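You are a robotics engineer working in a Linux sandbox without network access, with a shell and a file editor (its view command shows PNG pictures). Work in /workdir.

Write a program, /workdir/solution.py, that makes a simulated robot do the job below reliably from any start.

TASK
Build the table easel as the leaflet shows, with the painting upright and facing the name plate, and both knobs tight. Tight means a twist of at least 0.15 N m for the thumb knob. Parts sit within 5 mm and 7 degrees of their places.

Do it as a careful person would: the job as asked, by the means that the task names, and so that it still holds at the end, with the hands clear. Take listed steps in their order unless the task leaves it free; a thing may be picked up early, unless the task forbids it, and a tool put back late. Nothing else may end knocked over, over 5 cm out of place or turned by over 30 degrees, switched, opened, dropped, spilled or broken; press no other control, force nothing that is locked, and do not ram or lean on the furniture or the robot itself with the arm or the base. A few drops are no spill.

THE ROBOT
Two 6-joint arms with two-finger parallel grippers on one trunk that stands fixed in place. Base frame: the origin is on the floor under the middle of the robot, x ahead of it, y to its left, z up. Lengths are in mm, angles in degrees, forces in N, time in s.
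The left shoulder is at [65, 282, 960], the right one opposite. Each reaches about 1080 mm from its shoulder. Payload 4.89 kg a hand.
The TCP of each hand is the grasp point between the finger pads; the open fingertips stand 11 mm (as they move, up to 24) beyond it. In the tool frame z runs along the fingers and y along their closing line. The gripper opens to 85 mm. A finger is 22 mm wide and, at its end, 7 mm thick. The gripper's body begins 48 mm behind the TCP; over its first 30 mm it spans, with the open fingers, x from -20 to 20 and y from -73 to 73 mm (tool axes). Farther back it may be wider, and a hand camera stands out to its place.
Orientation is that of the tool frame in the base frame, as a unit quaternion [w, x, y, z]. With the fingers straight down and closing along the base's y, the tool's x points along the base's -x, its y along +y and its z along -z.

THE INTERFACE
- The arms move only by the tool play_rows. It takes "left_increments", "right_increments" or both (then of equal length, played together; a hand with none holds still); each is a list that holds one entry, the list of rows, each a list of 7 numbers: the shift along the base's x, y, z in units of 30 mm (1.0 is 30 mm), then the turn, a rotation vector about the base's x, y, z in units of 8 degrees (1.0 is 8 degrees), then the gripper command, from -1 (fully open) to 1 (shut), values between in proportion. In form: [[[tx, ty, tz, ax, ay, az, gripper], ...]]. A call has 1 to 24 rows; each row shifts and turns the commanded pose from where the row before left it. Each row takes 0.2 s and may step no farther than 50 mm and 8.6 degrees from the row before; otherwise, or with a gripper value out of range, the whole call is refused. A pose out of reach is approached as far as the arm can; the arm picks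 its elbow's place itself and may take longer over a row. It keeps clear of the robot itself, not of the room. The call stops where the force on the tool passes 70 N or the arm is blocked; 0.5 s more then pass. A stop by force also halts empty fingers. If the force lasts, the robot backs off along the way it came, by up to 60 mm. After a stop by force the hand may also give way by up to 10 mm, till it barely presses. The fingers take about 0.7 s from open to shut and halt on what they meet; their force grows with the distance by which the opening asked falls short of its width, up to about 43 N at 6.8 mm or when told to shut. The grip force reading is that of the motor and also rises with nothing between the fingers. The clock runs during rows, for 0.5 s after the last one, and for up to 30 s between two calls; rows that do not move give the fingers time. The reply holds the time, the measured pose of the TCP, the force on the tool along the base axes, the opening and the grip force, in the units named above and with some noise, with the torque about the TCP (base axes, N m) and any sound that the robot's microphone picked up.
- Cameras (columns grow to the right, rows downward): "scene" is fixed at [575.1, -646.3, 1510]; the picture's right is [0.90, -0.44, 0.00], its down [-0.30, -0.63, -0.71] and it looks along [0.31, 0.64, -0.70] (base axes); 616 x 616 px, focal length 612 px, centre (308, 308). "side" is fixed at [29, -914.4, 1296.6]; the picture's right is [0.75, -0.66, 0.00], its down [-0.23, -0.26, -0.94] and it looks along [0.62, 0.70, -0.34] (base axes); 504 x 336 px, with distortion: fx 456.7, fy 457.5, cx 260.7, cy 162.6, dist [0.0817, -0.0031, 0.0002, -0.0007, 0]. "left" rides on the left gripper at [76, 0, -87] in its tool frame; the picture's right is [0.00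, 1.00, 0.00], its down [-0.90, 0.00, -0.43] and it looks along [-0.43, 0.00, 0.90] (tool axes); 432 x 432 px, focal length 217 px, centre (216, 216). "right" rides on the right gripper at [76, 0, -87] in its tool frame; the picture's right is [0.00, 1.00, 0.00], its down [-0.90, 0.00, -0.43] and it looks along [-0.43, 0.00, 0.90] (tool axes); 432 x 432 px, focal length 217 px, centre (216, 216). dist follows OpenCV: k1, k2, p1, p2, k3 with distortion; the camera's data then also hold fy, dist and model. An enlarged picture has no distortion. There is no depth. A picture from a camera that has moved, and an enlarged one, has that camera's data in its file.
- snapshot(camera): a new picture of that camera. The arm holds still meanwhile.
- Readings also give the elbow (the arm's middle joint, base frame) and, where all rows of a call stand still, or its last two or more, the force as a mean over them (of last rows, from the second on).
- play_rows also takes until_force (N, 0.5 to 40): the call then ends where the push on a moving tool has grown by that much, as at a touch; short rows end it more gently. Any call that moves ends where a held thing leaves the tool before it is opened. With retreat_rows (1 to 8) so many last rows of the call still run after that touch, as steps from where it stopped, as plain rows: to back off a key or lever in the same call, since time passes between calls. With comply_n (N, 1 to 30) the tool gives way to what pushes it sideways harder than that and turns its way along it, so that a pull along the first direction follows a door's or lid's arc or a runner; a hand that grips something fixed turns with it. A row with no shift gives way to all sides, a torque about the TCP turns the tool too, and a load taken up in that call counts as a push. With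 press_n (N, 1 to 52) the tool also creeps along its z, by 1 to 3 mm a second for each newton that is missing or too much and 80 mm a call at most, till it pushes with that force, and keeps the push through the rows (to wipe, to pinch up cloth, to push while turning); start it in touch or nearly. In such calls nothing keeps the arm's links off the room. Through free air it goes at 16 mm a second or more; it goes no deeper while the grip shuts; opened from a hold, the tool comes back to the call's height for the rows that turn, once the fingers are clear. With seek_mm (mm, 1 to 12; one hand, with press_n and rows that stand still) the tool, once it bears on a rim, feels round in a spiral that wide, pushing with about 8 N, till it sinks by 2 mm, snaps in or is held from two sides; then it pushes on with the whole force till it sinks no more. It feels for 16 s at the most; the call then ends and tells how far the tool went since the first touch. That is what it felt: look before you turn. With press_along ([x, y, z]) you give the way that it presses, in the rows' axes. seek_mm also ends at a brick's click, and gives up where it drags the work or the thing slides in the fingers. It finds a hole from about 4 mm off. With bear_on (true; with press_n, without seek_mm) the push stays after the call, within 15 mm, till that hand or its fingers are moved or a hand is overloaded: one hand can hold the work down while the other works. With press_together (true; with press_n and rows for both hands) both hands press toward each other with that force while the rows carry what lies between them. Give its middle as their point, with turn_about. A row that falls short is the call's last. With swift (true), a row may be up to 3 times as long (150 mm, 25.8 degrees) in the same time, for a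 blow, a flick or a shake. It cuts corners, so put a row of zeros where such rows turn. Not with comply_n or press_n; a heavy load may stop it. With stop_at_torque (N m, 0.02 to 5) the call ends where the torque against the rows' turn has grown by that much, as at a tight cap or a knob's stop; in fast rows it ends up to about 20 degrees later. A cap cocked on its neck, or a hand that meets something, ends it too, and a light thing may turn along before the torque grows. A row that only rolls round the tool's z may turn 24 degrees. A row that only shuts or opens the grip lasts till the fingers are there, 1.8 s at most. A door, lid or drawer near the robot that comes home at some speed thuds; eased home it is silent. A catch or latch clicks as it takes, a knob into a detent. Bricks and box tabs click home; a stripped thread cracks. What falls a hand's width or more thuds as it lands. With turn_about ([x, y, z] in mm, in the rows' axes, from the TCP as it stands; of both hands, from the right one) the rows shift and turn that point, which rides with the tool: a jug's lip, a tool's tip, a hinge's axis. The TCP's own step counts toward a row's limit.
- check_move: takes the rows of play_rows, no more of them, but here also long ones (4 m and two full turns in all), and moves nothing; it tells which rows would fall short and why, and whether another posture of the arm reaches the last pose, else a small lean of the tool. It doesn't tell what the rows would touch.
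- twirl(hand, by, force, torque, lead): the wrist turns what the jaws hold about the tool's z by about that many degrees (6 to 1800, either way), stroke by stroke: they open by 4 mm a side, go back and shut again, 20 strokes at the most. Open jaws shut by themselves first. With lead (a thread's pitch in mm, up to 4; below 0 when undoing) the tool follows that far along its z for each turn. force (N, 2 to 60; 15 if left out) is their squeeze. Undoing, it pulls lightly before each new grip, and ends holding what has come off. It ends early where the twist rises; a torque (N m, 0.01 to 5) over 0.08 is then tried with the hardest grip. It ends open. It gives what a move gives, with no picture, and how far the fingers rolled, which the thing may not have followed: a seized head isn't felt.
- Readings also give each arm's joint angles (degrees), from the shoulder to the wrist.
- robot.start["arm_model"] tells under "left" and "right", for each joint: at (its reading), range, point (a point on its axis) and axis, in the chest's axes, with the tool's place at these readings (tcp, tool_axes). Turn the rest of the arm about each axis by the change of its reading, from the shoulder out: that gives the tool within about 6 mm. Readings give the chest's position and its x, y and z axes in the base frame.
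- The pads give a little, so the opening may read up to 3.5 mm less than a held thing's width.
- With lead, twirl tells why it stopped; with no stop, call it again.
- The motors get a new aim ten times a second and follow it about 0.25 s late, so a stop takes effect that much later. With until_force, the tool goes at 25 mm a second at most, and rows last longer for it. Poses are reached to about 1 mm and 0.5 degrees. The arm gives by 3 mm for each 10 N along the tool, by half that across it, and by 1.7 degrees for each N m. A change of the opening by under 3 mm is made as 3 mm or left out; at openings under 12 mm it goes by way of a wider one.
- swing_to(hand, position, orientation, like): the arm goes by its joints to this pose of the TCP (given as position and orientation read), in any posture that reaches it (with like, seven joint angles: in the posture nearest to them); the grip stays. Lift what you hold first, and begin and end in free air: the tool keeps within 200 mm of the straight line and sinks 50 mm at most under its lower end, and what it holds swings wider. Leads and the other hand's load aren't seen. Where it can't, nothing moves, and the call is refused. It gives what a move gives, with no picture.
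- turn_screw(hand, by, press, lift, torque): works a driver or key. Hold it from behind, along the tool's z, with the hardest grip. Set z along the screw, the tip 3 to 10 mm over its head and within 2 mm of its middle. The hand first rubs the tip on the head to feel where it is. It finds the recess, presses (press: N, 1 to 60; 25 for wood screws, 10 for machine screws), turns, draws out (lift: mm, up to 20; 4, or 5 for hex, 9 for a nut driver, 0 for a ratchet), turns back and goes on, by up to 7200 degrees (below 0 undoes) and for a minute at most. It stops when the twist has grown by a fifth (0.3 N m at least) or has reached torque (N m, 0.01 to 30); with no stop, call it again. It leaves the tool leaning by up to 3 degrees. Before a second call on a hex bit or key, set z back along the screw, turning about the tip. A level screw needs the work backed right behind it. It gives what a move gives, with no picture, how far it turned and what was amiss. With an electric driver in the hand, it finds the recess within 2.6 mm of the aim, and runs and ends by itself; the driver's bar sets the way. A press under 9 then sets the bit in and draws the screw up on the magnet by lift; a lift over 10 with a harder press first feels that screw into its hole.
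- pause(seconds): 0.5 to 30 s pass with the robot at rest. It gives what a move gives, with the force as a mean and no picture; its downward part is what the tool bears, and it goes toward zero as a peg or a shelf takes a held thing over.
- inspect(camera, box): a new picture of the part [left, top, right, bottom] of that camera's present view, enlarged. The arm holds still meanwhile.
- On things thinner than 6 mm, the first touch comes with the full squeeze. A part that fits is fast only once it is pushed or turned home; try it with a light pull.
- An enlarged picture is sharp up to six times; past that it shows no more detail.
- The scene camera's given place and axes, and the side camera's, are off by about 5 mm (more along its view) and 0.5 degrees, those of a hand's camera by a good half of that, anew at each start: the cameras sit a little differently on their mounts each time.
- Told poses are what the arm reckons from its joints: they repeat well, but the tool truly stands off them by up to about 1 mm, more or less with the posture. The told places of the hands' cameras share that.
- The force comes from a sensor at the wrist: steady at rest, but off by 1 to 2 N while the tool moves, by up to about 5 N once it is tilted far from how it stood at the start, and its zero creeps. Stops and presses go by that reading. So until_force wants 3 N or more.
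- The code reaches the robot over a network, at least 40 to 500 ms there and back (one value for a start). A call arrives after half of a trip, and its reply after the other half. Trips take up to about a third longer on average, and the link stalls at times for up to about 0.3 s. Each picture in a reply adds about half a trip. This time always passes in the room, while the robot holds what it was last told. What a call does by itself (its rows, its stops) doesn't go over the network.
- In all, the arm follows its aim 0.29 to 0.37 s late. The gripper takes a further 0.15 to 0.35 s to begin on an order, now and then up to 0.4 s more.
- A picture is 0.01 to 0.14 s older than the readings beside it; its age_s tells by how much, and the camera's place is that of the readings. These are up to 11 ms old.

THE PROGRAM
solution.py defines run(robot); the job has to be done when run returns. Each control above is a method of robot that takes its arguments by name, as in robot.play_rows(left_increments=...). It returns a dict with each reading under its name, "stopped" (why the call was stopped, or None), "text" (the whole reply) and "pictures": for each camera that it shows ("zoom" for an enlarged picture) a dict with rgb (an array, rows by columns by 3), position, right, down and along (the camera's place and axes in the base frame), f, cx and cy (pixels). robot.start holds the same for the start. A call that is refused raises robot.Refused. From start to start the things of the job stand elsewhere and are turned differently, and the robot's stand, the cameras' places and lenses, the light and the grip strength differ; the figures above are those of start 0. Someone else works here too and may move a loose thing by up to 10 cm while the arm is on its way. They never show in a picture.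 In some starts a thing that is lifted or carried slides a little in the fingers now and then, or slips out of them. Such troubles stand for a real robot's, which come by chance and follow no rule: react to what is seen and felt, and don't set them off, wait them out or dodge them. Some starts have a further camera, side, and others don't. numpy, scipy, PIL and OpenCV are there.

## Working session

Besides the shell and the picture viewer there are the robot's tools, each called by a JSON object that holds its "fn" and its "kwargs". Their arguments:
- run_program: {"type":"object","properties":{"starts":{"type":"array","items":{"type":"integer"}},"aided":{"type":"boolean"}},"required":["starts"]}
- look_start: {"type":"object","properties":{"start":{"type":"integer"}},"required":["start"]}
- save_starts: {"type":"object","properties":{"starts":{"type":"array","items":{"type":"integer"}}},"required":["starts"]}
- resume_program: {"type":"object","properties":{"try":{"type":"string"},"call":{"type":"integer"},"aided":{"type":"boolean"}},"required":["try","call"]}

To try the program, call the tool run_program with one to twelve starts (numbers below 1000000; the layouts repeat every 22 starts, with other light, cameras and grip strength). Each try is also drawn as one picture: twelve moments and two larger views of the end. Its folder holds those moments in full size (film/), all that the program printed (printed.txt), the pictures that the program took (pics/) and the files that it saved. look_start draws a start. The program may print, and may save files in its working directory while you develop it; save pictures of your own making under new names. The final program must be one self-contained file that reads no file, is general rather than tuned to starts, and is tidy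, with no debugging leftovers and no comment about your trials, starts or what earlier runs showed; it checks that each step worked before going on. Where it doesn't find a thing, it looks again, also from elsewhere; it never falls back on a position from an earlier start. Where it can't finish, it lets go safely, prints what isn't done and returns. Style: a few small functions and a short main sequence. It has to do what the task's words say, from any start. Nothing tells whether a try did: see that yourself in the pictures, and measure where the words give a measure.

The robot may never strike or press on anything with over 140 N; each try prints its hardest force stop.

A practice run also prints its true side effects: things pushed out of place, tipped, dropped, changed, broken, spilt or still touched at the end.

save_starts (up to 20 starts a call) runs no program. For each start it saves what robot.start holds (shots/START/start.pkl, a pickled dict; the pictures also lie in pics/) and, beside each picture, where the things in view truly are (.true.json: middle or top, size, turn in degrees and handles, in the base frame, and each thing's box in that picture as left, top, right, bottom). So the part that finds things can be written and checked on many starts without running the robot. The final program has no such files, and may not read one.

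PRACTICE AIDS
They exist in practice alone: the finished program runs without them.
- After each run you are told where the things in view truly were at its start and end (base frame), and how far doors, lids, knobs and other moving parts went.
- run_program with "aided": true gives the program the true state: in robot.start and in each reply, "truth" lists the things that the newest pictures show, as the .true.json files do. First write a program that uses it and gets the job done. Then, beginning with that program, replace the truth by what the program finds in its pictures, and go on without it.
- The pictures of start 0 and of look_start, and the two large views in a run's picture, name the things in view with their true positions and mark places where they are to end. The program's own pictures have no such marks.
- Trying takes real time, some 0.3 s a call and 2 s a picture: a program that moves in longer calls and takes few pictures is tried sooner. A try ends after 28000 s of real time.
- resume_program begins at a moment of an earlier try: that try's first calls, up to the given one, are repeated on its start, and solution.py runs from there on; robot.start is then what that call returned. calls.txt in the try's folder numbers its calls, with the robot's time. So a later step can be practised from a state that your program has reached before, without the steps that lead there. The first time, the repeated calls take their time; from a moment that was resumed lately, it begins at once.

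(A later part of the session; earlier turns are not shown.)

{"fn": "run_program", "kwargs": {"starts": [1,2], "aided": true}}

```text
start 1: the program ran to its end; ended at 878 s after 331 calls; force stops 0; side effects: easel label is still touched; picture: runs/014_start1/film.png
truly, at the start (base frame, mm): easel base middle [864.0, 183.0, 755.0], turned 180.0 degrees; easel post middle [876.0, 416.0, 839.0], turned -85.0 degrees; collar middle [956.0, 352.0, 750.0], turned 113.0 degrees; easel post middle [886.0, 307.0, 839.0], turned -85.0 degrees; collar middle [721.0, 305.0, 750.0], turned 60.0 degrees; easel ledge middle [696.0, 137.0, 749.0], turned -88.0 degrees; panel painting middle [894.0, -77.0, 791.0], turned -79.0 degrees; clamp bar middle [686.0, 487.0, 748.0], turned 80.0 degrees; top rail middle [632.0, 127.0, 746.0], turned 92.0 degrees; sun crest middle [881.0, 361.0, 787.0], turned -85.0 degrees; stamped name plate middle [826.0, -90.0, 765.0], turned -79.0 degrees; thumb knob middle [700.0, -38.0, 750.0], turned -98.0 degrees; thumb knob middle [884.0, -252.0, 750.0], turned -74.0 degrees; post block middle [881.0, 361.0, 753.0], turned -85.0 degrees
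truly, at the end (base frame, mm): easel base middle [721.0, 140.0, 755.0], turned 134.0 degrees; easel post middle [655.0, 198.0, 839.0], turned -137.0 degrees; collar middle [654.0, 199.0, 780.0], turned 133.0 degrees; easel post middle [776.0, 72.0, 839.0], turned -138.0 degrees; collar middle [777.0, 72.0, 780.0], turned 134.0 degrees; easel ledge middle [716.0, 135.0, 799.0], turned -46.0 degrees; panel painting middle [715.0, 135.0, 841.0], turned 134.0 degrees; clamp bar middle [716.0, 135.0, 885.0], turned -46.0 degrees; top rail middle [716.0, 136.0, 918.0], turned -46.0 degrees; sun crest middle [716.0, 135.0, 945.0], turned 134.0 degrees; stamped name plate middle [742.0, 162.0, 787.0], turned 134.0 degrees; thumb knob middle [655.0, 198.0, 934.0], turned -152.0 degrees; thumb knob middle [776.0, 72.0, 934.0], turned -140.0 degrees; post block middle [881.0, 361.0, 753.0], turned -85.0 degrees; panel block middle [860.0, -84.0, 749.0], turned -79.0 degrees; leaflet middle [1076.0, -131.0, 873.0], turned -88.0 degrees
TROUBLE the plate does not go in

start 2: the program ran to its end; ended at 612 s after 366 calls; force stops 0; side effects: easel label is still touched; picture: runs/014_start2/film.png
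truly, at the start (base frame, mm): easel base middle [846.0, 145.0, 755.0], turned -52.0 degrees; easel post middle [980.0, 457.0, 839.0], turned -104.0 degrees; collar middle [701.0, 347.0, 750.0], turned -126.0 degrees; easel post middle [954.0, 350.0, 839.0], turned -104.0 degrees; collar middle [619.0, 174.0, 750.0], turned 65.0 degrees; easel ledge middle [686.0, 170.0, 749.0], turned -95.0 degrees; panel painting middle [857.0, -151.0, 791.0], turned -116.0 degrees; clamp bar middle [810.0, 491.0, 748.0], turned 86.0 degrees; top rail middle [666.0, -136.0, 746.0], turned 107.0 degrees; sun crest middle [967.0, 404.0, 787.0], turned -104.0 degrees; stamped name plate middle [794.0, -121.0, 765.0], turned -116.0 degrees; thumb knob middle [987.0, -85.0, 750.0], turned -134.0 degrees; thumb knob middle [821.0, -312.0, 750.0], turned 45.0 degrees; panel block middle [826.0, -136.0, 749.0], turned -116.0 degrees
truly, at the end (base frame, mm): easel base middle [741.0, 79.0, 755.0], turned -67.0 degrees; easel post middle [782.0, 1.0, 839.0], turned -67.0 degrees; collar middle [782.0, 0.0, 780.0], turned -67.0 degrees; easel post middle [713.0, 163.0, 839.0], turned -67.0 degrees; collar middle [713.0, 162.0, 780.0], turned 113.0 degrees; easel ledge middle [747.0, 82.0, 799.0], turned 113.0 degrees; panel painting middle [748.0, 81.0, 841.0], turned -67.0 degrees; clamp bar middle [747.0, 81.0, 885.0], turned -67.0 degrees; top rail middle [747.0, 82.0, 918.0], turned 113.0 degrees; sun crest middle [748.0, 82.0, 945.0], turned 112.0 degrees; stamped name plate middle [708.0, 64.0, 787.0], turned -67.0 degrees; thumb knob middle [901.0, -198.0, 750.0], turned -133.0 degrees; thumb knob middle [821.0, -312.0, 750.0], turned 45.0 degrees; panel block middle [827.0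, -135.0, 749.0], turned -116.0 degrees; post block middle [967.0, 404.0, 753.0], turned -104.0 degrees
LOST the fingers missed the collar
LOST the rail slipped out of the fingers
LOST the knob is not where it was
LOST the knob is not where it was
LOST the knob is not where it was
LOST the knob is not where it was
LOST the knob is not where it was
LOST the knob is not where it was
TROUBLE the plate does not go in
```

```bash
cd /workdir/runs; cat > /workdir/brief.sh <<'EOF'
#!/bin/bash
grep -v -e "fit#" -e "off aim" -e "force on the tool changed" /workdir/runs/$1/log.txt | cut -c1-200
EOF
chmod +x /workdir/brief.sh; for r in 014*; do echo "#### $r"; /workdir/brief.sh $r; done
```

```text
#### 014_start1
left lens (array([-2.44,  3.06, -1.06]), array([-0.02,  0.43, -0.2 ]))
right lens (array([-2.72,  2.09,  2.06]), array([-0.23,  0.03, -0.1 ]))
== state site call 56 t 121.4
post 1 left lean 0 yaw 90
   peck [0. 0.] above seat 1.9
== state post 1 call 75 t 148.0
post 2 left lean 0 yaw 90
   peck [0. 0.] above seat 1.8
== state post 2 call 93 t 171.6
collar 1 left lean 35 yaw 0
   peck [0. 0.] above seat 1.1
== state collar 1 call 123 t 224.7
collar 2 left lean 35 yaw 0
   peck [0. 0.] above seat 1.1
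== state collar 2 call 141 t 259.4
ledge left lean 0 yaw 180
   peck [0. 0.] above seat 1.1
== state ledge call 161 t 296.6
painting right lean 15 yaw 0
   peck [0. 0.] above seat 1.6
== state painting call 181 t 332.6
bar left lean 0 yaw 180
   peck [0. 0.] above seat 1.3
== state bar call 201 t 367.2
rail left lean 0 yaw 180
   peck [0. 0.] above seat 1.5
== state rail call 220 t 399.4
knob 1 left lean 0 yaw 120
   peck (5, 0) above seat 9.4
   peck [0. 0.] above seat 7.4
   twirl 1010.0 7 None 484.9 [654.2 197.5 955.4]
   twirl 900.0 6 None 550.0 [655.3 195.6 954.6]
      [239] stop: the twist at the wrist rose to the torque asked for F [-0.3, -0.3, 0.0] M [0.06, -0.03, -0.02] op 39.6
   twirl 255.0 4 the twist at the wrist rose to the torque asked for 585.3 [656.1 196.6 955.4]
== state knob 1 call 243 t 589.4
knob 2 right lean 0 yaw 120
   peck (5, 0) above seat 9.6
   peck [0. 0.] above seat 7.6
   twirl 980.0 6 None 680.7 [775.6  74.1 956.5]
   twirl 900.0 6 None 743.0 [776.4  73.4 955. ]
      [263] stop: the twist at the wrist rose to the torque asked for F [0.0, 0.1, 1.1] M [-0.01, -0.01, 0.02] op 39.2
   twirl 306.0 4 the twist at the wrist rose to the torque asked for 779.7 [774.9  73.3 955.1]
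== state knob 2 call 267 t 783.8
crest left lean 0 yaw 0
   peck [0. 0.] above seat 1.7
== state crest call 286 t 813.9
plate left lean 40 yaw 0
   peck [0. 0.] above seat 11.3
   peck [0.  0.9] above seat 11.5
   peck [ 0.  -0.9] above seat 11.4
   peck [0.9 0. ] above seat 11.2
   peck [-0.9  0. ] above seat 11.2
   peck [0.9 0.9] above seat 11.2
   peck [-0.9 -0.9] above seat 11.3
   peck [ 0.9 -0.9] above seat 11.4
   peck [-0.9  0.9] above seat 11.5
   peck [0.  1.8] above seat 11.2
   peck [ 0.  -1.8] above seat 11.4
TROUBLE the plate does not go in
#### 014_start2
left lens (array([ 1.62,  0.95, -0.22]), array([0.29, 0.29, 0.26]))
right lens (array([ 4.24,  1.93, -3.71]), array([-0.02,  0.04, -0.01]))
== state site call 41 t 92.8
post 1 left lean 15 yaw 0
   peck [0. 0.] above seat 25.0
   peck [0.  1.5] above seat 1.1
== state post 1 call 62 t 124.1
post 2 left lean 15 yaw 0
   peck [0. 0.] above seat 1.7
== state post 2 call 80 t 147.7
collar 1 right lean 35 yaw -90
LOST the fingers missed the collar
REFIND collar 1 {'name': 'collar', 'centre': [758.0, 418.0, 750.0], 'size': [28.0, 28.0, 20.0], 'yaw': -127.0, 'tilt': 0, 'foot_top_z': [740.0, 760.0]}
collar 1 left lean 35 yaw 0
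   peck [0. 0.] above seat -1.7
== state collar 1 call 113 t 210.2
collar 2 left lean 35 yaw 180
   peck [0. 0.] above seat 1.0
== state collar 2 call 131 t 245.5
ledge left lean 0 yaw 180
   peck [0. 0.] above seat 0.6
== state ledge call 151 t 281.8
painting right lean 0 yaw 0
   peck [0. 0.] above seat 13.2
   peck [0.  1.5] above seat 1.2
== state painting call 173 t 315.6
bar left lean 0 yaw 0
   peck [0. 0.] above seat 5.1
   peck [0.  1.5] above seat 3.7
   peck [ 0.  -1.5] above seat 26.9
   peck [1.5 0. ] above seat 0.3
== state bar call 204 t 373.3
rail left lean 0 yaw 180
      [211] stop: stopped in row 5 (left hand): the held thing left the tool; the comman F [0.1, -0.8, 0.6] M [0.11, 0.0, -0.03] op 0.0
LOST the rail slipped out of the fingers
REFIND rail {'name': 'top rail', 'centre': [674.0, -102.0, 746.0], 'size': [220.0, 26.0, 12.0], 'yaw': 94.0, 'tilt': 0, 'foot_top_z': [740.0, 752.0]}
rail left lean 0 yaw 180
   peck [0. 0.] above seat 0.4
== state rail call 235 t 420.4
LOST the knob is not where it was
REFIND knob 1 {'name': 'thumb knob', 'centre': [987.0, -85.0, 750.0], 'size': [27.0, 27.0, 20.0], 'yaw': -134.0, 'tilt': 0, 'foot_top_z': [740.0, 760.0]}
LOST the knob is not where it was
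REFIND knob 1 {'name': 'thumb knob', 'centre': [987.0, -85.0, 750.0], 'size': [27.0, 27.0, 20.0], 'yaw': -134.0, 'tilt': 0, 'foot_top_z': [740.0, 760.0]}
knob 1 right lean 0 yaw -120
LOST the knob is not where it was
REFIND knob 1 {'name': 'thumb knob', 'centre': [901.0, -198.0, 750.0], 'size': [27.0, 27.0, 20.0], 'yaw': -133.0, 'tilt': 0, 'foot_top_z': [740.0, 760.0]}
== state knob 1 call 270 t 479.9
knob 2 right lean 0 yaw -120
LOST the knob is not where it was
REFIND knob 2 {'name': 'thumb knob', 'centre': [821.0, -312.0, 750.0], 'size': [27.0, 27.0, 20.0], 'yaw': 45.0, 'tilt': 0, 'foot_top_z': [740.0, 760.0]}
knob 2 right lean 0 yaw -120
LOST the knob is not where it was
REFIND knob 2 {'name': 'thumb knob', 'centre': [821.0, -312.0, 750.0], 'size': [27.0, 27.0, 20.0], 'yaw': 45.0, 'tilt': 0, 'foot_top_z': [740.0, 760.0]}
knob 2 right lean 0 yaw -120
LOST the knob is not where it was
REFIND knob 2 {'name': 'thumb knob', 'centre': [821.0, -312.0, 750.0], 'size': [27.0, 27.0, 20.0], 'yaw': 45.0, 'tilt': 0, 'foot_top_z': [740.0, 760.0]}
== state knob 2 call 291 t 511.7
crest left lean 15 yaw 180
   peck [0. 0.] above seat 10.2
   peck [0.  0.9] above seat 10.3
   peck [ 0.  -0.9] above seat 10.2
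   peck [0.9 0. ] above seat 10.1
   peck [-0.9  0. ] above seat 1.5
== state crest call 321 t 552.5
plate right lean 22 yaw 0
   peck [0. 0.] above seat 13.1
   peck [0.  0.9] above seat 13.2
   peck [ 0.  -0.9] above seat 13.0
   peck [0.9 0. ] above seat 13.0
   peck [-0.9  0. ] above seat 13.3
   peck [0.9 0.9] above seat 13.0
   peck [-0.9 -0.9] above seat 13.1
   peck [ 0.9 -0.9] above seat 13.2
   peck [-0.9  0.9] above seat 13.1
   peck [0.  1.8] above seat 13.0
   peck [ 0.  -1.8] above seat 13.1
TROUBLE the plate does not go in
```

```bash
cd /workdir/runs; grep -v -e "off aim" -e "force on the tool changed" 014_start2/log.txt | cut -c1-170 | grep -v REFIND; grep -A8 "^plate" 014_start1/log.txt | cut -c1-200
```

```text
left lens (array([ 1.62,  0.95, -0.22]), array([0.29, 0.29, 0.26]))
right lens (array([ 4.24,  1.93, -3.71]), array([-0.02,  0.04, -0.01]))
    fit#1 [21] t=60 locate ledge q=0.99 moved [1.17 0.78 0.17] [ 0.18 -0.02 -0.66] err [1.16 0.75 0.17] yaw -95.7/-95.0 z[740.0, 758.0]
    fit#2 [27] t=70 check_hold ledge q=0.99 moved [0.4  1.76 0.3 ] [ 0.02 -0.02 -0.11] err [0.75 1.64 0.26] yaw -150.3/-150.0 z[769.0, 788.0]
    fit#3 [33] t=79 locate base q=0.81 moved [ 1.    4.43 -0.16] [ 0.06  0.22 -0.56] err [1.97 2.27 2.72] yaw -53.1/-52.0 z[740.0, 770.0]
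    fit#4 [41] t=93 locate base q=0.90 moved [ 3.63 -0.17  0.07] [-0.04 -0.06  0.09] err [2.61 0.84 0.07] yaw -67.4/-67.0 z[740.0, 770.0]
== state site call 41 t 92.8
post 1 left lean 15 yaw 0
    fit#5 [43] t=98 locate post q=0.87 moved [2.36 1.31 0.11] [ 0.05  0.15 -0.09] err [2.6  1.23 0.11] yaw -104.1/-104.0 z[746.0, 932.0]
    fit#6 [50] t=110 sight_bearer base q=0.89 moved [-1.32  0.33  0.18] [0.15 0.13 0.1 ] err [1.33 1.13 0.25] yaw -67.3/-67.0 z[740.0, 770.0]
    fit#7 [51] t=110 check_hold post q=0.84 moved [-1.91  0.38 -0.83] [-0.21  0.21 -0.01] err [1.68 1.36 0.94] yaw -67.5/-68.0 z[790.0, 976.0]
   peck [0. 0.] above seat 25.0
   peck [0.  1.5] above seat 1.1
    fit#8 [62] t=124 locate post q=0.91 moved [-0.96 -0.63  0.05] [-0.32 -0.13  0.4 ] err [0.67 0.83 1.23] yaw -67.0/-67.0 z[746.0, 932.0]
== state post 1 call 62 t 124.1
post 2 left lean 15 yaw 0
    fit#9 [64] t=128 locate post q=0.89 moved [1.68 1.49 0.12] [ 0.04  0.12 -0.43] err [1.88 1.43 0.12] yaw -104.4/-104.0 z[746.0, 932.0]
    fit#10 [71] t=138 sight_bearer base q=0.85 moved [-0.53 -0.63  0.08] [-0.37 -0.2  -0.  ] err [0.75 0.6  0.33] yaw -67.3/-67.0 z[740.0, 770.0]
    fit#11 [72] t=138 check_hold post q=0.78 moved [-1.7   0.52  1.76] [-0.19  0.23  0.01] err [1.24 1.82 1.06] yaw -67.3/-67.0 z[792.0, 978.0]
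   peck [0. 0.] above seat 1.7
    fit#12 [80] t=148 locate post q=0.89 moved [ 0.04 -0.75  0.  ] [-0.12 -0.08 -0.3 ] err [0.28 1.27 1.58] yaw -67.6/-67.0 z[746.0, 932.0]
== state post 2 call 80 t 147.7
collar 1 right lean 35 yaw -90
    fit#13 [84] t=158 locate collar q=0.64 moved [1.59 1.   0.09] [ 0.06 -0.04  0.27] err [1.58 0.99 0.09] yaw -125.7/-126.0 z[740.0, 760.0]
LOST the fingers missed the collar
collar 1 left lean 35 yaw 0
    fit#15 [97] t=180 locate collar q=0.88 moved [1.25 1.24 0.09] [-0.02 -0.04 -0.62] err [1.24 1.25 0.09] yaw -127.6/-127.0 z[740.0, 760.0]
    fit#16 [103] t=190 sight_bearer post q=0.78 moved [ 0.75 -0.05  0.37] [-0.03  0.13  1.17] err [2.02 1.08 0.37] yaw -65.8/-67.0 z[746.0, 932.0]
    fit#17 [104] t=190 check_hold collar q=0.79 moved [1.67 2.42 1.05] [ 0.26 -0.12 -0.18] err [2.49 2.36 0.7 ] yaw -67.2/-67.0 z[954.0, 974.0]
   peck [0. 0.] above seat -1.7
    fit#18 [113] t=210 locate collar q=0.68 moved [ 0.55 -0.31  0.12] [ 0.01 -0.04 -0.68] err [ 3.37  2.13 -0.84] yaw -66.3/-67.0 z[770.0, 790.0]
== state collar 1 call 113 t 210.2
collar 2 left lean 35 yaw 180
    fit#19 [115] t=215 locate collar q=0.92 moved [2.32 0.86 0.06] [-0.01 -0.06 -0.69] err [2.31 0.86 0.06] yaw 64.3/65.0 z[740.0, 760.0]
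    fit#20 [121] t=226 sight_bearer post q=0.80 moved [1.12 0.21 0.5 ] [-0.04  0.11  1.36] err [1.66 1.76 0.5 ] yaw -66.2/-67.0 z[746.0, 932.0]
    fit#21 [122] t=226 check_hold collar q=0.81 moved [ 0.44  1.87 -0.29] [ 0.2   0.07 -0.11] err [2.46 2.58 0.99] yaw 112.2/112.0 z[952.0, 972.0]
   peck [0. 0.] above seat 1.0
    fit#22 [131] t=246 locate collar q=0.83 moved [-1.07 -1.25 -0.05] [ 0.02 -0.05 -0.55] err [0.76 1.18 0.86] yaw 113.1/113.0 z[770.0, 790.0]
== state collar 2 call 131 t 245.5
ledge left lean 0 yaw 180
    fit#23 [133] t=250 locate ledge q=0.99 moved [ 0.72 -1.77  0.19] [ 0.08 -0.16 -0.23] err [0.69 1.22 0.19] yaw -150.2/-150.0 z[740.0, 758.0]
    fit#24 [139] t=262 sight_bearer post q=0.87 moved [-1.83  0.25  0.68] [ 0.3   0.1  -1.12] err [1.54 0.89 0.68] yaw -66.9/-67.0 z[746.0, 932.0]
    fit#25 [141] t=264 sight_bearer post q=0.67 moved [0.1  0.41 0.46] [ 0.17  0.07 -0.94] err [2.02 0.95 0.46] yaw -67.2/-67.0 z[746.0, 932.0]
    fit#26 [142] t=264 check_hold ledge q=0.99 moved [1.41 0.38 0.93] [-0.04  0.02 -0.22] err [1.31 0.45 0.37] yaw 113.2/113.0 z[953.0, 972.0]
   peck [0. 0.] above seat 0.6
    fit#27 [151] t=282 locate ledge q=0.99 moved [-0.65  1.09 -0.09] [-0.03  0.   -0.02] err [2.02 1.23 0.86] yaw 112.6/113.0 z[790.0, 808.0]
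== state ledge call 151 t 281.8
painting right lean 0 yaw 0
    fit#28 [154] t=290 locate painting q=0.97 moved [ 1.08  0.04 -0.01] [-0.05 -0.1   0.32] err [ 1.    0.08 -0.01] yaw -115.7/-116.0 z[746.0, 836.0]
    fit#29 [161] t=302 sight_bearer ledge q=0.88 moved [-2.1  -2.6   0.37] [-0.01 -0.23  0.19] err [-0.12 -1.37  1.23] yaw 112.8/113.0 z[790.0, 808.0]
    fit#30 [162] t=302 check_hold painting q=0.92 moved [1.1  0.25 1.51] [-0.05 -0.03 -0.25] err [-0.11 -1.32  2.13] yaw -67.4/-67.0 z[830.0, 920.0]
   peck [0. 0.] above seat 13.2
   peck [0.  1.5] above seat 1.2
    fit#31 [173] t=316 locate painting q=0.98 moved [-0.91 -1.51  0.03] [ 0.04 -0.1   0.03] err [-0.46 -1.17  1.56] yaw -66.8/-67.0 z[796.0, 886.0]
== state painting call 173 t 315.6
bar left lean 0 yaw 0
    fit#32 [176] t=324 locate bar q=1.00 moved [0.6  1.35 0.17] [ 0.15 -0.01 -0.06] err [0.6  1.33 0.17] yaw 85.9/86.0 z[740.0, 756.0]
    fit#33 [183] t=338 sight_bearer post q=0.88 moved [-0.43  0.53  0.24] [ 0.14  0.1  -0.13] err [1.4  0.76 0.24] yaw -67.1/-67.0 z[746.0, 932.0]
    fit#34 [185] t=340 sight_bearer post q=0.84 moved [-0.62  0.97  0.58] [ 0.25 -0.08  0.83] err [1.37 1.28 0.58] yaw -66.3/-67.0 z[746.0, 932.0]
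    fit#35 [186] t=340 check_hold bar q=0.97 moved [ 1.78 -0.96  1.49] [ 0.25  0.11 -0.44] err [1.53 0.28 1.41] yaw -67.7/-67.0 z[954.0, 970.0]
   peck [0. 0.] above seat 5.1
   peck [0.  1.5] above seat 3.7
   peck [ 0.  -1.5] above seat 26.9
   peck [1.5 0. ] above seat 0.3
    fit#36 [204] t=373 locate bar q=0.97 moved [-0.65  1.11  0.04] [ 0.13  0.06 -0.01] err [1.95 0.93 0.67] yaw -67.2/-67.0 z[877.0, 893.0]
== state bar call 204 t 373.3
rail left lean 0 yaw 180
    fit#37 [206] t=376 locate rail q=0.92 moved [2.22 1.11 0.03] [-0.12 -0.04 -0.44] err [2.22 1.12 0.03] yaw 106.6/107.0 z[740.0, 752.0]
      [211] stop: stopped in row 5 (left hand): the held thing left the tool; the comman F [0.1, -0.8, 0.6] M [0.11, 0.0, -0.03] op 0.0
LOST the rail slipped out of the fingers
rail left lean 0 yaw 180
    fit#39 [218] t=398 locate rail q=0.90 moved [ 2.33  0.61 -0.06] [-0.03  0.01 -0.53] err [ 2.33  0.61 -0.06] yaw 93.5/94.0 z[740.0, 752.0]
    fit#40 [224] t=408 sight_bearer post q=0.86 moved [ 1.56 -0.66  0.45] [ 0.32  0.14 -0.35] err [2.32 0.38 0.44] yaw -67.4/-67.0 z[746.0, 932.0]
    fit#41 [226] t=409 sight_bearer post q=0.67 moved [ 0.66 -0.74  0.44] [ 0.29  0.22 -1.23] err [2.27 0.72 0.44] yaw -67.6/-67.0 z[746.0, 932.0]
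    fit#42 [227] t=409 check_hold rail q=0.94 moved [ 1.55 -0.18  1.01] [-0.08 -0.03 -0.36] err [1.66 0.79 1.21] yaw 112.5/113.0 z[954.0, 966.0]
   peck [0. 0.] above seat 0.4
    fit#43 [235] t=420 locate rail q=0.86 moved [-0.95  1.4   0.04] [-0.02 -0.   -0.03] err [1.28 1.7  0.82] yaw 112.9/113.0 z[912.0, 924.0]
== state rail call 235 t 420.4
    fit#44 [238] t=429 locate knob q=0.47 moved [ 2.37 -0.06  0.03] [-0.04  0.01  0.03] err [ 2.37 -0.05  0.03] yaw -119.0/-134.0 z[740.0, 760.0]
    fit#45 [238] t=429 locate knob q=0.44 moved [2.25 0.07 0.03] [ 0.    0.01 -1.9 ] err [2.25 0.07 0.03] yaw -110.9/-134.0 z[740.0, 760.0]
    fit#46 [238] t=429 locate knob q=0.42 moved [ 2.33 -0.08  0.03] [0.01 0.01 2.48] err [ 2.33 -0.08  0.03] yaw -126.5/-134.0 z[740.0, 760.0]
LOST the knob is not where it was
    fit#48 [245] t=442 locate knob q=0.50 moved [ 2.17 -0.13  0.04] [-0.02  0.03 -0.59] err [ 2.18 -0.13  0.04] yaw -119.6/-134.0 z[740.0, 760.0]
    fit#49 [245] t=442 locate knob q=0.40 moved [ 2.14 -0.07  0.03] [ 0.    0.   -1.79] err [ 2.14 -0.07  0.03] yaw -110.8/-134.0 z[740.0, 760.0]
    fit#50 [245] t=442 locate knob q=0.41 moved [ 2.32 -0.32  0.02] [-0.01 -0.    2.38] err [ 2.32 -0.32  0.02] yaw -126.6/-134.0 z[740.0, 760.0]
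LOST the knob is not where it was
    fit#52 [252] t=455 locate knob q=0.55 moved [2.2  0.19 0.03] [-0.01  0.04 -0.96] err [2.21 0.19 0.03] yaw -120.0/-134.0 z[740.0, 760.0]
    fit#53 [252] t=455 locate knob q=0.41 moved [2.16 0.25 0.03] [ 0.01  0.01 -2.48] err [2.16 0.25 0.03] yaw -111.5/-134.0 z[740.0, 760.0]
    fit#54 [252] t=455 locate knob q=0.42 moved [ 2.31 -0.04  0.03] [ 0.   -0.    2.35] err [ 2.31 -0.04  0.03] yaw -126.6/-134.0 z[740.0, 760.0]
    fit#55 [258] t=464 check_hold knob q=0.82 moved [-2.54 -2.77  3.64] [-0.21  0.06 -0.03] err [-1.4  -1.08  4.62] yaw -119.0/-133.0 z[770.0, 791.0]
knob 1 right lean 0 yaw -120
    fit#56 [265] t=472 locate knob q=0.46 moved [2.86 0.68 0.03] [-0.03  0.01  0.36] err [ 1.86 -1.31  0.03] yaw -118.6/-133.0 z[740.0, 760.0]
    fit#57 [265] t=472 locate knob q=0.39 moved [2.74 1.14 0.02] [-0.    0.01 -3.95] err [ 1.75 -0.86  0.02] yaw -113.0/-133.0 z[740.0, 760.0]
    fit#58 [265] t=472 locate knob q=0.42 moved [2.71 0.97 0.03] [-0.01  0.02  4.28] err [ 1.71 -1.03  0.03] yaw -124.7/-133.0 z[740.0, 760.0]
LOST the knob is not where it was
== state knob 1 call 270 t 479.9
knob 2 right lean 0 yaw -120
    fit#60 [272] t=484 locate knob q=0.46 moved [ 1.59 -0.81  0.03] [0.   0.03 0.04] err [ 1.59 -0.81  0.03] yaw 60.0/45.0 z[740.0, 760.0]
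    fit#61 [272] t=484 locate knob q=0.35 moved [ 1.63 -0.64  0.02] [-0.    0.01 -3.03] err [ 1.63 -0.64  0.02] yaw 67.0/45.0 z[740.0, 760.0]
    fit#62 [272] t=484 locate knob q=0.32 moved [ 2.2  -0.63  0.01] [-0.01 -0.01  0.95] err [ 2.19 -0.63  0.01] yaw 50.9/45.0 z[740.0, 760.0]
LOST the knob is not where it was
knob 2 right lean 0 yaw -120
    fit#64 [279] t=494 locate knob q=0.46 moved [ 1.91 -0.79  0.02] [0.01 0.01 0.18] err [ 1.91 -0.8   0.02] yaw 60.2/45.0 z[740.0, 760.0]
    fit#65 [279] t=494 locate knob q=0.31 moved [ 2.61 -0.84  0.02] [-0.   -0.01 -0.56] err [ 2.61 -0.84  0.02] yaw 69.4/45.0 z[740.0, 760.0]
    fit#66 [279] t=494 locate knob q=0.33 moved [ 2.57 -0.8   0.01] [-0.   -0.01  1.42] err [ 2.57 -0.8   0.01] yaw 51.4/45.0 z[740.0, 760.0]
LOST the knob is not where it was
knob 2 right lean 0 yaw -120
    fit#68 [286] t=505 locate knob q=0.47 moved [ 1.88 -1.25  0.03] [-0.01  0.01  0.11] err [ 1.89 -1.25  0.03] yaw 60.1/45.0 z[740.0, 760.0]
    fit#69 [286] t=505 locate knob q=0.42 moved [ 1.79 -1.12  0.02] [-0.01  0.01 -3.61] err [ 1.79 -1.12  0.02] yaw 66.4/45.0 z[740.0, 760.0]
    fit#70 [286] t=505 locate knob q=0.45 moved [ 1.82 -1.05  0.02] [-0.01  0.01  4.12] err [ 1.82 -1.05  0.02] yaw 54.1/45.0 z[740.0, 760.0]
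LOST the knob is not where it was
== state knob 2 call 291 t 511.7
crest left lean 15 yaw 180
    fit#72 [293] t=516 locate crest q=0.62 moved [0.94 1.83 0.08] [ 0.01  0.02 -0.06] err [0.95 1.82 0.47] yaw -104.1/-104.0 z[757.0, 818.0]
    fit#73 [300] t=528 sight_bearer rail q=0.93 moved [-0.18 -0.13  0.02] [0.01 0.02 0.04] err [1.11 1.57 0.84] yaw 112.9/113.0 z[912.0, 924.0]
    fit#74 [301] t=528 check_hold crest q=0.69 moved [1.18 0.74 2.14] [-0.94 -0.28 -0.03] err [1.06 1.3  1.53] yaw 112.4/112.0 z[945.0, 1006.0]
   peck [0. 0.] above seat 10.2
   peck [0.  0.9] above seat 10.3
   peck [ 0.  -0.9] above seat 10.2
   peck [0.9 0. ] above seat 10.1
   peck [-0.9  0. ] above seat 1.5
    fit#75 [321] t=552 locate crest q=0.72 moved [-1.26  2.55 -0.  ] [-0.03 -0.02 -0.27] err [0.73 2.26 2.24] yaw 112.1/112.0 z[915.0, 976.0]
== state crest call 321 t 552.5
plate right lean 22 yaw 0
    fit#76 [324] t=559 locate plate q=0.82 moved [3.88 0.58 0.  ] [0.02 0.02 0.27] err [3.89 0.58 0.  ] yaw -115.7/-116.0 z[748.0, 782.0]
    fit#77 [331] t=571 sight_bearer base q=0.72 moved [ 2.98 -3.62 -0.08] [ 0.08 -0.11 -0.16] err [ 3.7  -3.04  0.26] yaw -67.5/-67.0 z[740.0, 770.0]
    fit#78 [332] t=571 check_hold plate q=0.70 moved [-1.8  -2.11  3.41] [ 0.   -0.11  0.02] err [-0.27 -1.34  3.93] yaw -67.7/-67.0 z[792.0, 826.0]
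   peck [0. 0.] above seat 13.1
   peck [0.  0.9] above seat 13.2
   peck [ 0.  -0.9] above seat 13.0
   peck [0.9 0. ] above seat 13.0
   peck [-0.9  0. ] above seat 13.3
   peck [0.9 0.9] above seat 13.0
   peck [-0.9 -0.9] above seat 13.1
   peck [ 0.9 -0.9] above seat 13.2
   peck [-0.9  0.9] above seat 13.1
   peck [0.  1.8] above seat 13.0
   peck [ 0.  -1.8] above seat 13.1
TROUBLE the plate does not go in
plate left lean 40 yaw 0
    fit#64 [288] t=818 locate plate q=0.82 moved [-4.84 -2.8  -0.03] [-0.01 -0.01  0.35] err [-4.85 -2.79 -0.03] yaw -78.7/-79.0 z[748.0, 782.0]
    fit#65 [296] t=835 sight_bearer base q=0.70 moved [ 0.53 -0.58  0.28] [-0.07 -0.14 -0.51] err [-0.44 -1.71 -0.25] yaw 134.2/134.0 z[740.0, 770.0]
    fit#66 [297] t=835 check_hold plate q=0.58 moved [ 1.97 -0.77  0.92] [ 0.56 -0.35  0.01] err [6.46 2.2  0.89] yaw 134.8/135.0 z[792.0, 826.0]
      [301] stop: stopped in row 3 (left hand): the force on the tool changed by as much F [0.4, -0.2, 0.8] M [0.07, 0.12, 0.0] op 70.0
   peck [0. 0.] above seat 11.3
      [304] stop: stopped in row 4 (left hand): the force on the tool changed by as much F [0.3, 0.2, 1.9] M [0.09, 0.07, 0.01] op 70.0
   peck [0.  0.9] above seat 11.5
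      [306] off aim [-1.38 -0.54 -0.73] [-0.04  0.25  0.18] rest 2 {} F [0.2, -0.3, 0.5]
```

```bash
cd /workdir/dev && ls -la && wc -l *.py && cat a_geometry.py
```

```text
total 140
drwxr-xr-x 2 agent agent  4096 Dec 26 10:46 .
drwxr-xr-x 8 agent agent  4096 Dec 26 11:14 ..
-rw-r--r-- 1 agent agent 10973 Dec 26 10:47 a_geometry.py
-rw-r--r-- 1 agent agent  7803 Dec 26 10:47 b_vision.py
-rwxr-xr-x 1 agent agent   127 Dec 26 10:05 build.sh
-rw-r--r-- 1 agent agent  8487 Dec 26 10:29 c_robot.py
-rw-r--r-- 1 agent agent 10201 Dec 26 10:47 d_plan.py
-rw-r--r-- 1 agent agent 12203 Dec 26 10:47 f_job.py
-rw-r--r-- 1 agent agent   742 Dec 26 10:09 lib.py
-rw-r--r-- 1 agent agent  1418 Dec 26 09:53 o_calib.py
-rw-r--r-- 1 agent agent  1511 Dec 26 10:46 o_knob.py
-rw-r--r-- 1 agent agent  1185 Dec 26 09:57 o_plan.py
-rw-r--r-- 1 agent agent   530 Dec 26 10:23 o_refit.py
-rw-r--r-- 1 agent agent   925 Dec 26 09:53 o_resid.py
-rw-r--r-- 1 agent agent   916 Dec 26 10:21 o_shape.py
-rw-r--r-- 1 agent agent  1118 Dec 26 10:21 o_shape2.py
-rw-r--r-- 1 agent agent   766 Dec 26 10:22 o_shape3.py
-rw-r--r-- 1 agent agent  1825 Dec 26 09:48 t_collect.py
-rw-r--r-- 1 agent agent   888 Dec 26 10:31 t_job.py
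-rw-r--r-- 1 agent agent  4863 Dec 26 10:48 t_log.py
-rw-r--r-- 1 agent agent   483 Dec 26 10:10 t_resume.py
-rw-r--r-- 1 agent agent  2057 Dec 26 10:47 t_truth.py
-rw-r--r-- 1 agent agent   148 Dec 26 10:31 t_x.py
-rw-r--r-- 1 agent agent  1836 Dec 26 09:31 util.py
-rw-r--r-- 1 agent agent  2295 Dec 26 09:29 x0.py
  255 a_geometry.py
  150 b_vision.py
  180 c_robot.py
  190 d_plan.py
  276 f_job.py
   16 lib.py
   28 o_calib.py
   31 o_knob.py
   25 o_plan.py
    9 o_refit.py
   21 o_resid.py
   13 o_shape.py
   19 o_shape2.py
   17 o_shape3.py
   39 t_collect.py
   27 t_job.py
  120 t_log.py
   16 t_resume.py
   47 t_truth.py
    6 t_x.py
   35 util.py
   44 x0.py
 1564 total
"""Builds the table easel: posts, collars, ledge, painting, clamp bar, rail, knobs, crest, plate.

Poses are 4 x 4 matrices in the base frame (mm, degrees). A part's frame lies in the middle of
its underside, with x along its length and -y toward its front.
"""
from functools import cached_property
from itertools import product

import cv2
import numpy as np
from numpy.linalg import inv, norm
from scipy.ndimage import gaussian_filter1d, maximum_filter1d
from scipy.spatial.transform import Rotation

TABLE = 740.0
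X, Y, Z = np.eye(3)


class Trouble(Exception):
    """A step did not work out."""


class Lost(Trouble):
    """A part is not where it was thought to be."""


# ---------------------------------------------------------------- poses

def shift(x=0.0, y=0.0, z=0.0):
    T = np.eye(4)
    T[:3, 3] = x, y, z
    return T


def turn(vector, about=(0, 0, 0)):
    """Rotation by a rotation vector (degrees) about a point."""
    T = np.eye(4)
    T[:3, :3] = Rotation.from_rotvec(vector, degrees=True).as_matrix()
    T[:3, 3] = about - T[:3, :3] @ about
    return T


def carry(T, points):
    return np.asarray(points, float) @ T[:3, :3].T + T[:3, 3]


def gap(A, B):
    """Shift and rotation vector that lead from pose A to pose B."""
    return B[:3, 3] - A[:3, 3], Rotation.from_matrix(B[:3, :3] @ A[:3, :3].T).as_rotvec(degrees=True)


def line(A, B, step=40.0, angle=7.0):
    """Evenly spaced poses from A (left out) to B."""
    d, r = gap(A, B)
    n = int(max(norm(d) / step, norm(r) / angle)) + 1
    return [shift(*d * k / n) @ turn(r * k / n, A[:3, 3]) @ A for k in range(1, n + 1)]


def heading(T):
    return np.degrees(np.arctan2(T[1, 0], T[0, 0]))


def tool(point, yaw=0.0, lean=0.0):
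    """Fingers down at a point; they lean toward the heading yaw, away from the camera."""
    return shift(*point) @ turn(yaw * Z) @ turn((180 - lean) * Y)


def twist(slide=(0, 0, 0), axis=(0, 0, 0), about=(0, 0, 0)):
    """A small motion: a slide (mm) and a turn (degrees) about a point."""
    w = np.radians(axis)
    return np.r_[slide - np.cross(w, about), w]


def flow(motion):
    """The rigid motion that a twist leads to."""
    v, w = motion[:3], motion[3:]
    return shift(*v + np.cross(w, v) / 2 + np.cross(w, np.cross(w, v)) / 6) @ turn(np.degrees(w))


# ---------------------------------------------------------------- the parts' shapes

def oblong(lx, ly, z, x=0.0, y=0.0):
    return np.array([(x + a * lx / 2, y + b * ly / 2, z) for a, b in ((1, 1), (-1, 1), (-1, -1), (1, -1))])


def circle(r, z, n=12):
    a = (np.arange(n) + 0.5) * 2 * np.pi / n
    return np.c_[r * np.cos(a), r * np.sin(a), np.full(n, z)]


def edge(a, b, face, other, outline=False):
    """Samples along an edge: point, direction, normals of both faces, seen only as an outline."""
    n = max(2, round(norm(b - a) / 2.5))
    rest = np.r_[(b - a) / norm(b - a), face / norm(face), other / norm(other), outline]
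    return [np.r_[a + (b - a) * (k + 0.8) / (n + 0.6), rest] for k in range(n)]


def loft(*rings, round_=False):
    """Edges of the convex body that spans these polygons."""
    rings = np.array(rings)
    along = np.roll(rings, -1, 1) - rings
    sides = np.cross(along[:-1], np.diff(rings, axis=0))
    cap = np.cross(along[0, 0], along[0, 1])
    faces = [np.tile(-cap, (rings.shape[1], 1)), *sides, np.tile(cap, (rings.shape[1], 1))]
    out = []
    for i, k in product(range(len(rings)), range(rings.shape[1])):
        out += edge(rings[i, k], rings[i, k] + along[i, k], faces[i][k], faces[i + 1][k])
        if i:
            out += edge(rings[i - 1, k], rings[i, k], faces[i][k], faces[i][k - 1], round_)
    return out


def block(lx, ly, top, bottom=0.0):
    return loft(oblong(lx, ly, bottom), oblong(lx, ly, top))


def rim(ring, normal=Z):
    return [s for a, b in zip(ring, np.roll(ring, -1, 0)) for s in edge(a, b, normal, normal)]


def bores(ring, depth, places):
    """Rims of holes that go right through, at these places along x."""
    return [s for x in places for s in rim(ring + (x, 0, depth)) + rim(ring + (x, 0, 0), -Z)]


SPAN = 88.0                              # posts to either side of the easel's middle
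POST_LINE, SLOT_LINE = 7.0, -37.3        # sockets and name plate slot in the base
SHOULDER = 166.0                         # a post's wood; the stud stands on it
HOLE, MORTISE = oblong(15.4, 15.4, 0), oblong(21.4, 7.4, 0)
DISC = circle(25, 0, n=24)[:, [1, 2, 0]] + (0, 0, 36)
EDGES = {
    'base': block(230, 110, 30) + rim(oblong(72, 7.4, 30, 0, SLOT_LINE))
    + rim(oblong(15, 15, 30, SPAN, POST_LINE)) + rim(oblong(15, 15, 30, -SPAN, POST_LINE)),
    'post': loft(oblong(10, 10, 0), oblong(14, 14, 2), oblong(14, 14, SHOULDER - 2.7), oblong(10.4, 10.4, SHOULDER))
    + loft(circle(3, SHOULDER), circle(3, 184.6), circle(2, 186), round_=True),
    'collar': block(28, 28, 20) + bores(HOLE, 20, [0]),
    'ledge': block(220, 42, 18) + bores(HOLE, 18, [-SPAN, SPAN]) + rim(oblong(133, 10.6, 18)),
    'painting': block(130, 6, 90),
    'bar': block(220, 28, 16) + bores(HOLE, 16, [-SPAN, SPAN]) + rim(oblong(133, 10.6, 0), -Z),
    'rail': block(220, 26, 12) + bores(circle(4, 0, n=16), 12, [-SPAN, SPAN]) + bores(MORTISE, 12, [0]),
    'knob': loft(circle(13.5, 5.5), circle(13.5, 16), circle(9, 20), round_=True)
    + loft(circle(7.5, 0), circle(7.5, 5.5), round_=True),
    'crest': block(22, 7, 9) + block(30, 12, 15, 9) + loft(DISC - 6 * Y, DISC + 6 * Y, round_=True),
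    'plate': block(70, 6, 34),
    'post block': block(170, 60, 26),
    'panel block': block(170, 110, 18),
    'leaflet': block(430, 4, 310),
}
EDGES = {kind: np.array(samples) for kind, samples in EDGES.items()}
SIZE = {kind: np.ptp(samples[:, :3], axis=0) for kind, samples in EDGES.items()}
# Solid boxes of each kind of part: length, width, bottom, top.
SOLIDS = {kind: [(lx, ly, 0, lz)] for kind, (lx, ly, lz) in SIZE.items()}
SOLIDS['post'] = [(10, 10, 0, SHOULDER), (14, 14, 2, SHOULDER - 3), (4.2, 4.2, SHOULDER, 184.6)]
SOLIDS['knob'] = [(11, 11, 0, 20), (19, 19, 5.5, 16), (26, 7, 5.5, 16), (7, 26, 5.5, 16)]
SOLIDS['crest'] = [(22, 7, 0, 9), (30, 12, 9, 56), (48, 12, 29, 43), (12, 12, 56, 60)]


class Part:
    def __init__(self, kind, T):
        self.kind, self.T = kind, T

    def at(self, x=0.0, y=0.0, z=0.0):
        return carry(self.T, (x, y, z))

    def middle(self):
        return self.at(z=SIZE[self.kind][2] / 2)

    def points(self, every=1):
        return carry(self.T, EDGES[self.kind][::every, :3])


class Solids:
    """The boxes of some parts, for questions of distance and of sight."""

    def __init__(self, parts):
        boxes = [(inv(p.T @ shift(z=(lo + hi) / 2)), (lx / 2, ly / 2, (hi - lo) / 2))
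                 for p in parts for lx, ly, lo, hi in SOLIDS[p.kind]]
        self.frames = np.array([b[0] for b in boxes]).reshape(-1, 4, 4)
        self.half = np.array([b[1] for b in boxes]).reshape(-1, 1, 3)

    def local(self, points):
        return points @ self.frames[:, :3, :3].transpose(0, 2, 1) + self.frames[:, None, :3, 3]

    def distance(self, points):
        out = np.abs(self.local(points)) - self.half
        return (norm(np.maximum(out, 0), axis=2) + np.minimum(out.max(2), 0)).min(0, initial=1e3)

    def hide(self, eye, points):
        start, half = self.local(eye[None]), self.half - 0.3
        ray = self.local(points) - start + 1e-9
        a, b = (-half - start) / ray, (half - start) / ray
        enter, leave = np.minimum(a, b).max(2), np.maximum(a, b).min(2)
        return ((enter < leave) & (enter < 1) & (leave > 0)).any(0)


# ---------------------------------------------------------------- the arm's shape

UPPER, FORE, ASIDE, WRIST, HAND = 425.0, 392.2, 133.3, 100.0, 242.0


def joints(side, T):
    """Swing, upper arm, elbow, wrist pitch, wrist yaw and roll (radians), or None if out of reach."""
    z = T[:3, 2]
    w = T[:3, 3] - HAND * z - (60, side * 420, 960)
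    if np.hypot(w[0], w[1]) < 280:
        return None
    swing = np.arctan2(w[1], w[0]) + side * np.arcsin(ASIDE / np.hypot(w[0], w[1]))
    ahead, left = np.array([[np.cos(swing), np.sin(swing), 0], [-np.sin(swing), np.cos(swing), 0]])
    link = np.array([-z[2] * left[1], z[2] * left[0], z[0] * left[1] - z[1] * left[0]])
    link /= norm(link) + 1e-9
    r, h = (w - WRIST * link) @ ahead, w[2] - WRIST * link[2]
    bend = (r * r + h * h - UPPER ** 2 - FORE ** 2) / (2 * UPPER * FORE)
    pitch = np.arctan2(link[2], link @ ahead)
    roll = np.arctan2(T[:3, 1] @ link, -T[:3, 0] @ link)
    if not -0.8 < bend < 0.985 or abs(roll) > 2.95 or abs(z @ left) > 0.88 or not -1.0 < pitch < 1.5:
        return None
    elbow = np.arccos(bend)
    upper = np.arctan2(r, h) - np.arctan2(FORE * np.sin(elbow), UPPER + FORE * bend)
    return np.array([swing, upper, elbow, pitch, np.arcsin(z @ left), roll])


def links(side, q):
    """Tool pose and the balls (x, y, z, radius) of forearm and wrist at these joint angles."""
    swing, upper, elbow, pitch, yaw, roll = q
    ahead, left = np.array([[np.cos(swing), np.sin(swing), 0], [-np.sin(swing), np.cos(swing), 0]])
    knee = (60, side * 420, 960) + UPPER * (np.sin(upper) * ahead + np.cos(upper) * Z)
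    end = knee + FORE * (np.sin(upper + elbow) * ahead + np.cos(upper + elbow) * Z)
    link = np.cos(pitch) * ahead + np.sin(pitch) * Z
    z = np.cos(yaw) * (np.sin(pitch) * ahead - np.cos(pitch) * Z) + np.sin(yaw) * left
    across = np.cos(yaw) * left - np.sin(yaw) * (np.sin(pitch) * ahead - np.cos(pitch) * Z)
    first = end - side * ASIDE * left
    T = shift(*first + WRIST * link + HAND * z)
    T[:3, :3] = np.c_[np.sin(roll) * across - np.cos(roll) * link, np.cos(roll) * across + np.sin(roll) * link, z]
    balls = np.r_[np.linspace(knee, end, 9), np.linspace(end + side * 30 * left, first, 5),
                  np.linspace(first - 30 * link, first + WRIST * link, 4), [first + WRIST * link - 30 * z]]
    return T, np.c_[balls, np.full(len(balls), 52.0)]


def fingertip(opening):
    """How far the fingertips stand beyond the TCP."""
    return np.sqrt(57.0 ** 2 - (opening / 2 - 5) ** 2) - 32.0


def gripper(opening):
    """Balls (x, y, z, radius) of the gripper in the tool frame."""
    tip, y = fingertip(opening), opening / 2
    finger = [(x, y + 3.5, tip - 3.5 - 7 * k, 3.6) for x in (-7.5, 0, 7.5) for k in range(5)]
    finger += [(x, y + dy, tip - dz, r) for x in (-6, 6)
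               for dy, dz, r in ((8, 27, 7), (12, 40, 9), (22, 50, 11))]
    finger += [(x, dy, z, 13) for x in (-7, 7) for dy, z in
               ((10, -61), (28, -61), (44 + y * 0.38, tip - 66), (48 + y * 0.28, -75), (46 + y * 0.3, -92))]
    body = [(0, 0, -85, 27), (0, 0, -112, 39)] + [(0, 0, z, 43) for z in (-140, -170, -200)]
    body += [(x, dy, z, 13) for dy in (-7, 7) for x, z in ((-45, -102), (-45, -120), (50, -125))]
    body += [(x, dy, z, 12) for dy in (-9, 9) for x, z in ((80, -97), (73, -107), (87, -109), (80, -118))]
    return np.r_[finger, np.array(finger) * (1, -1, 1, 1), body]
```

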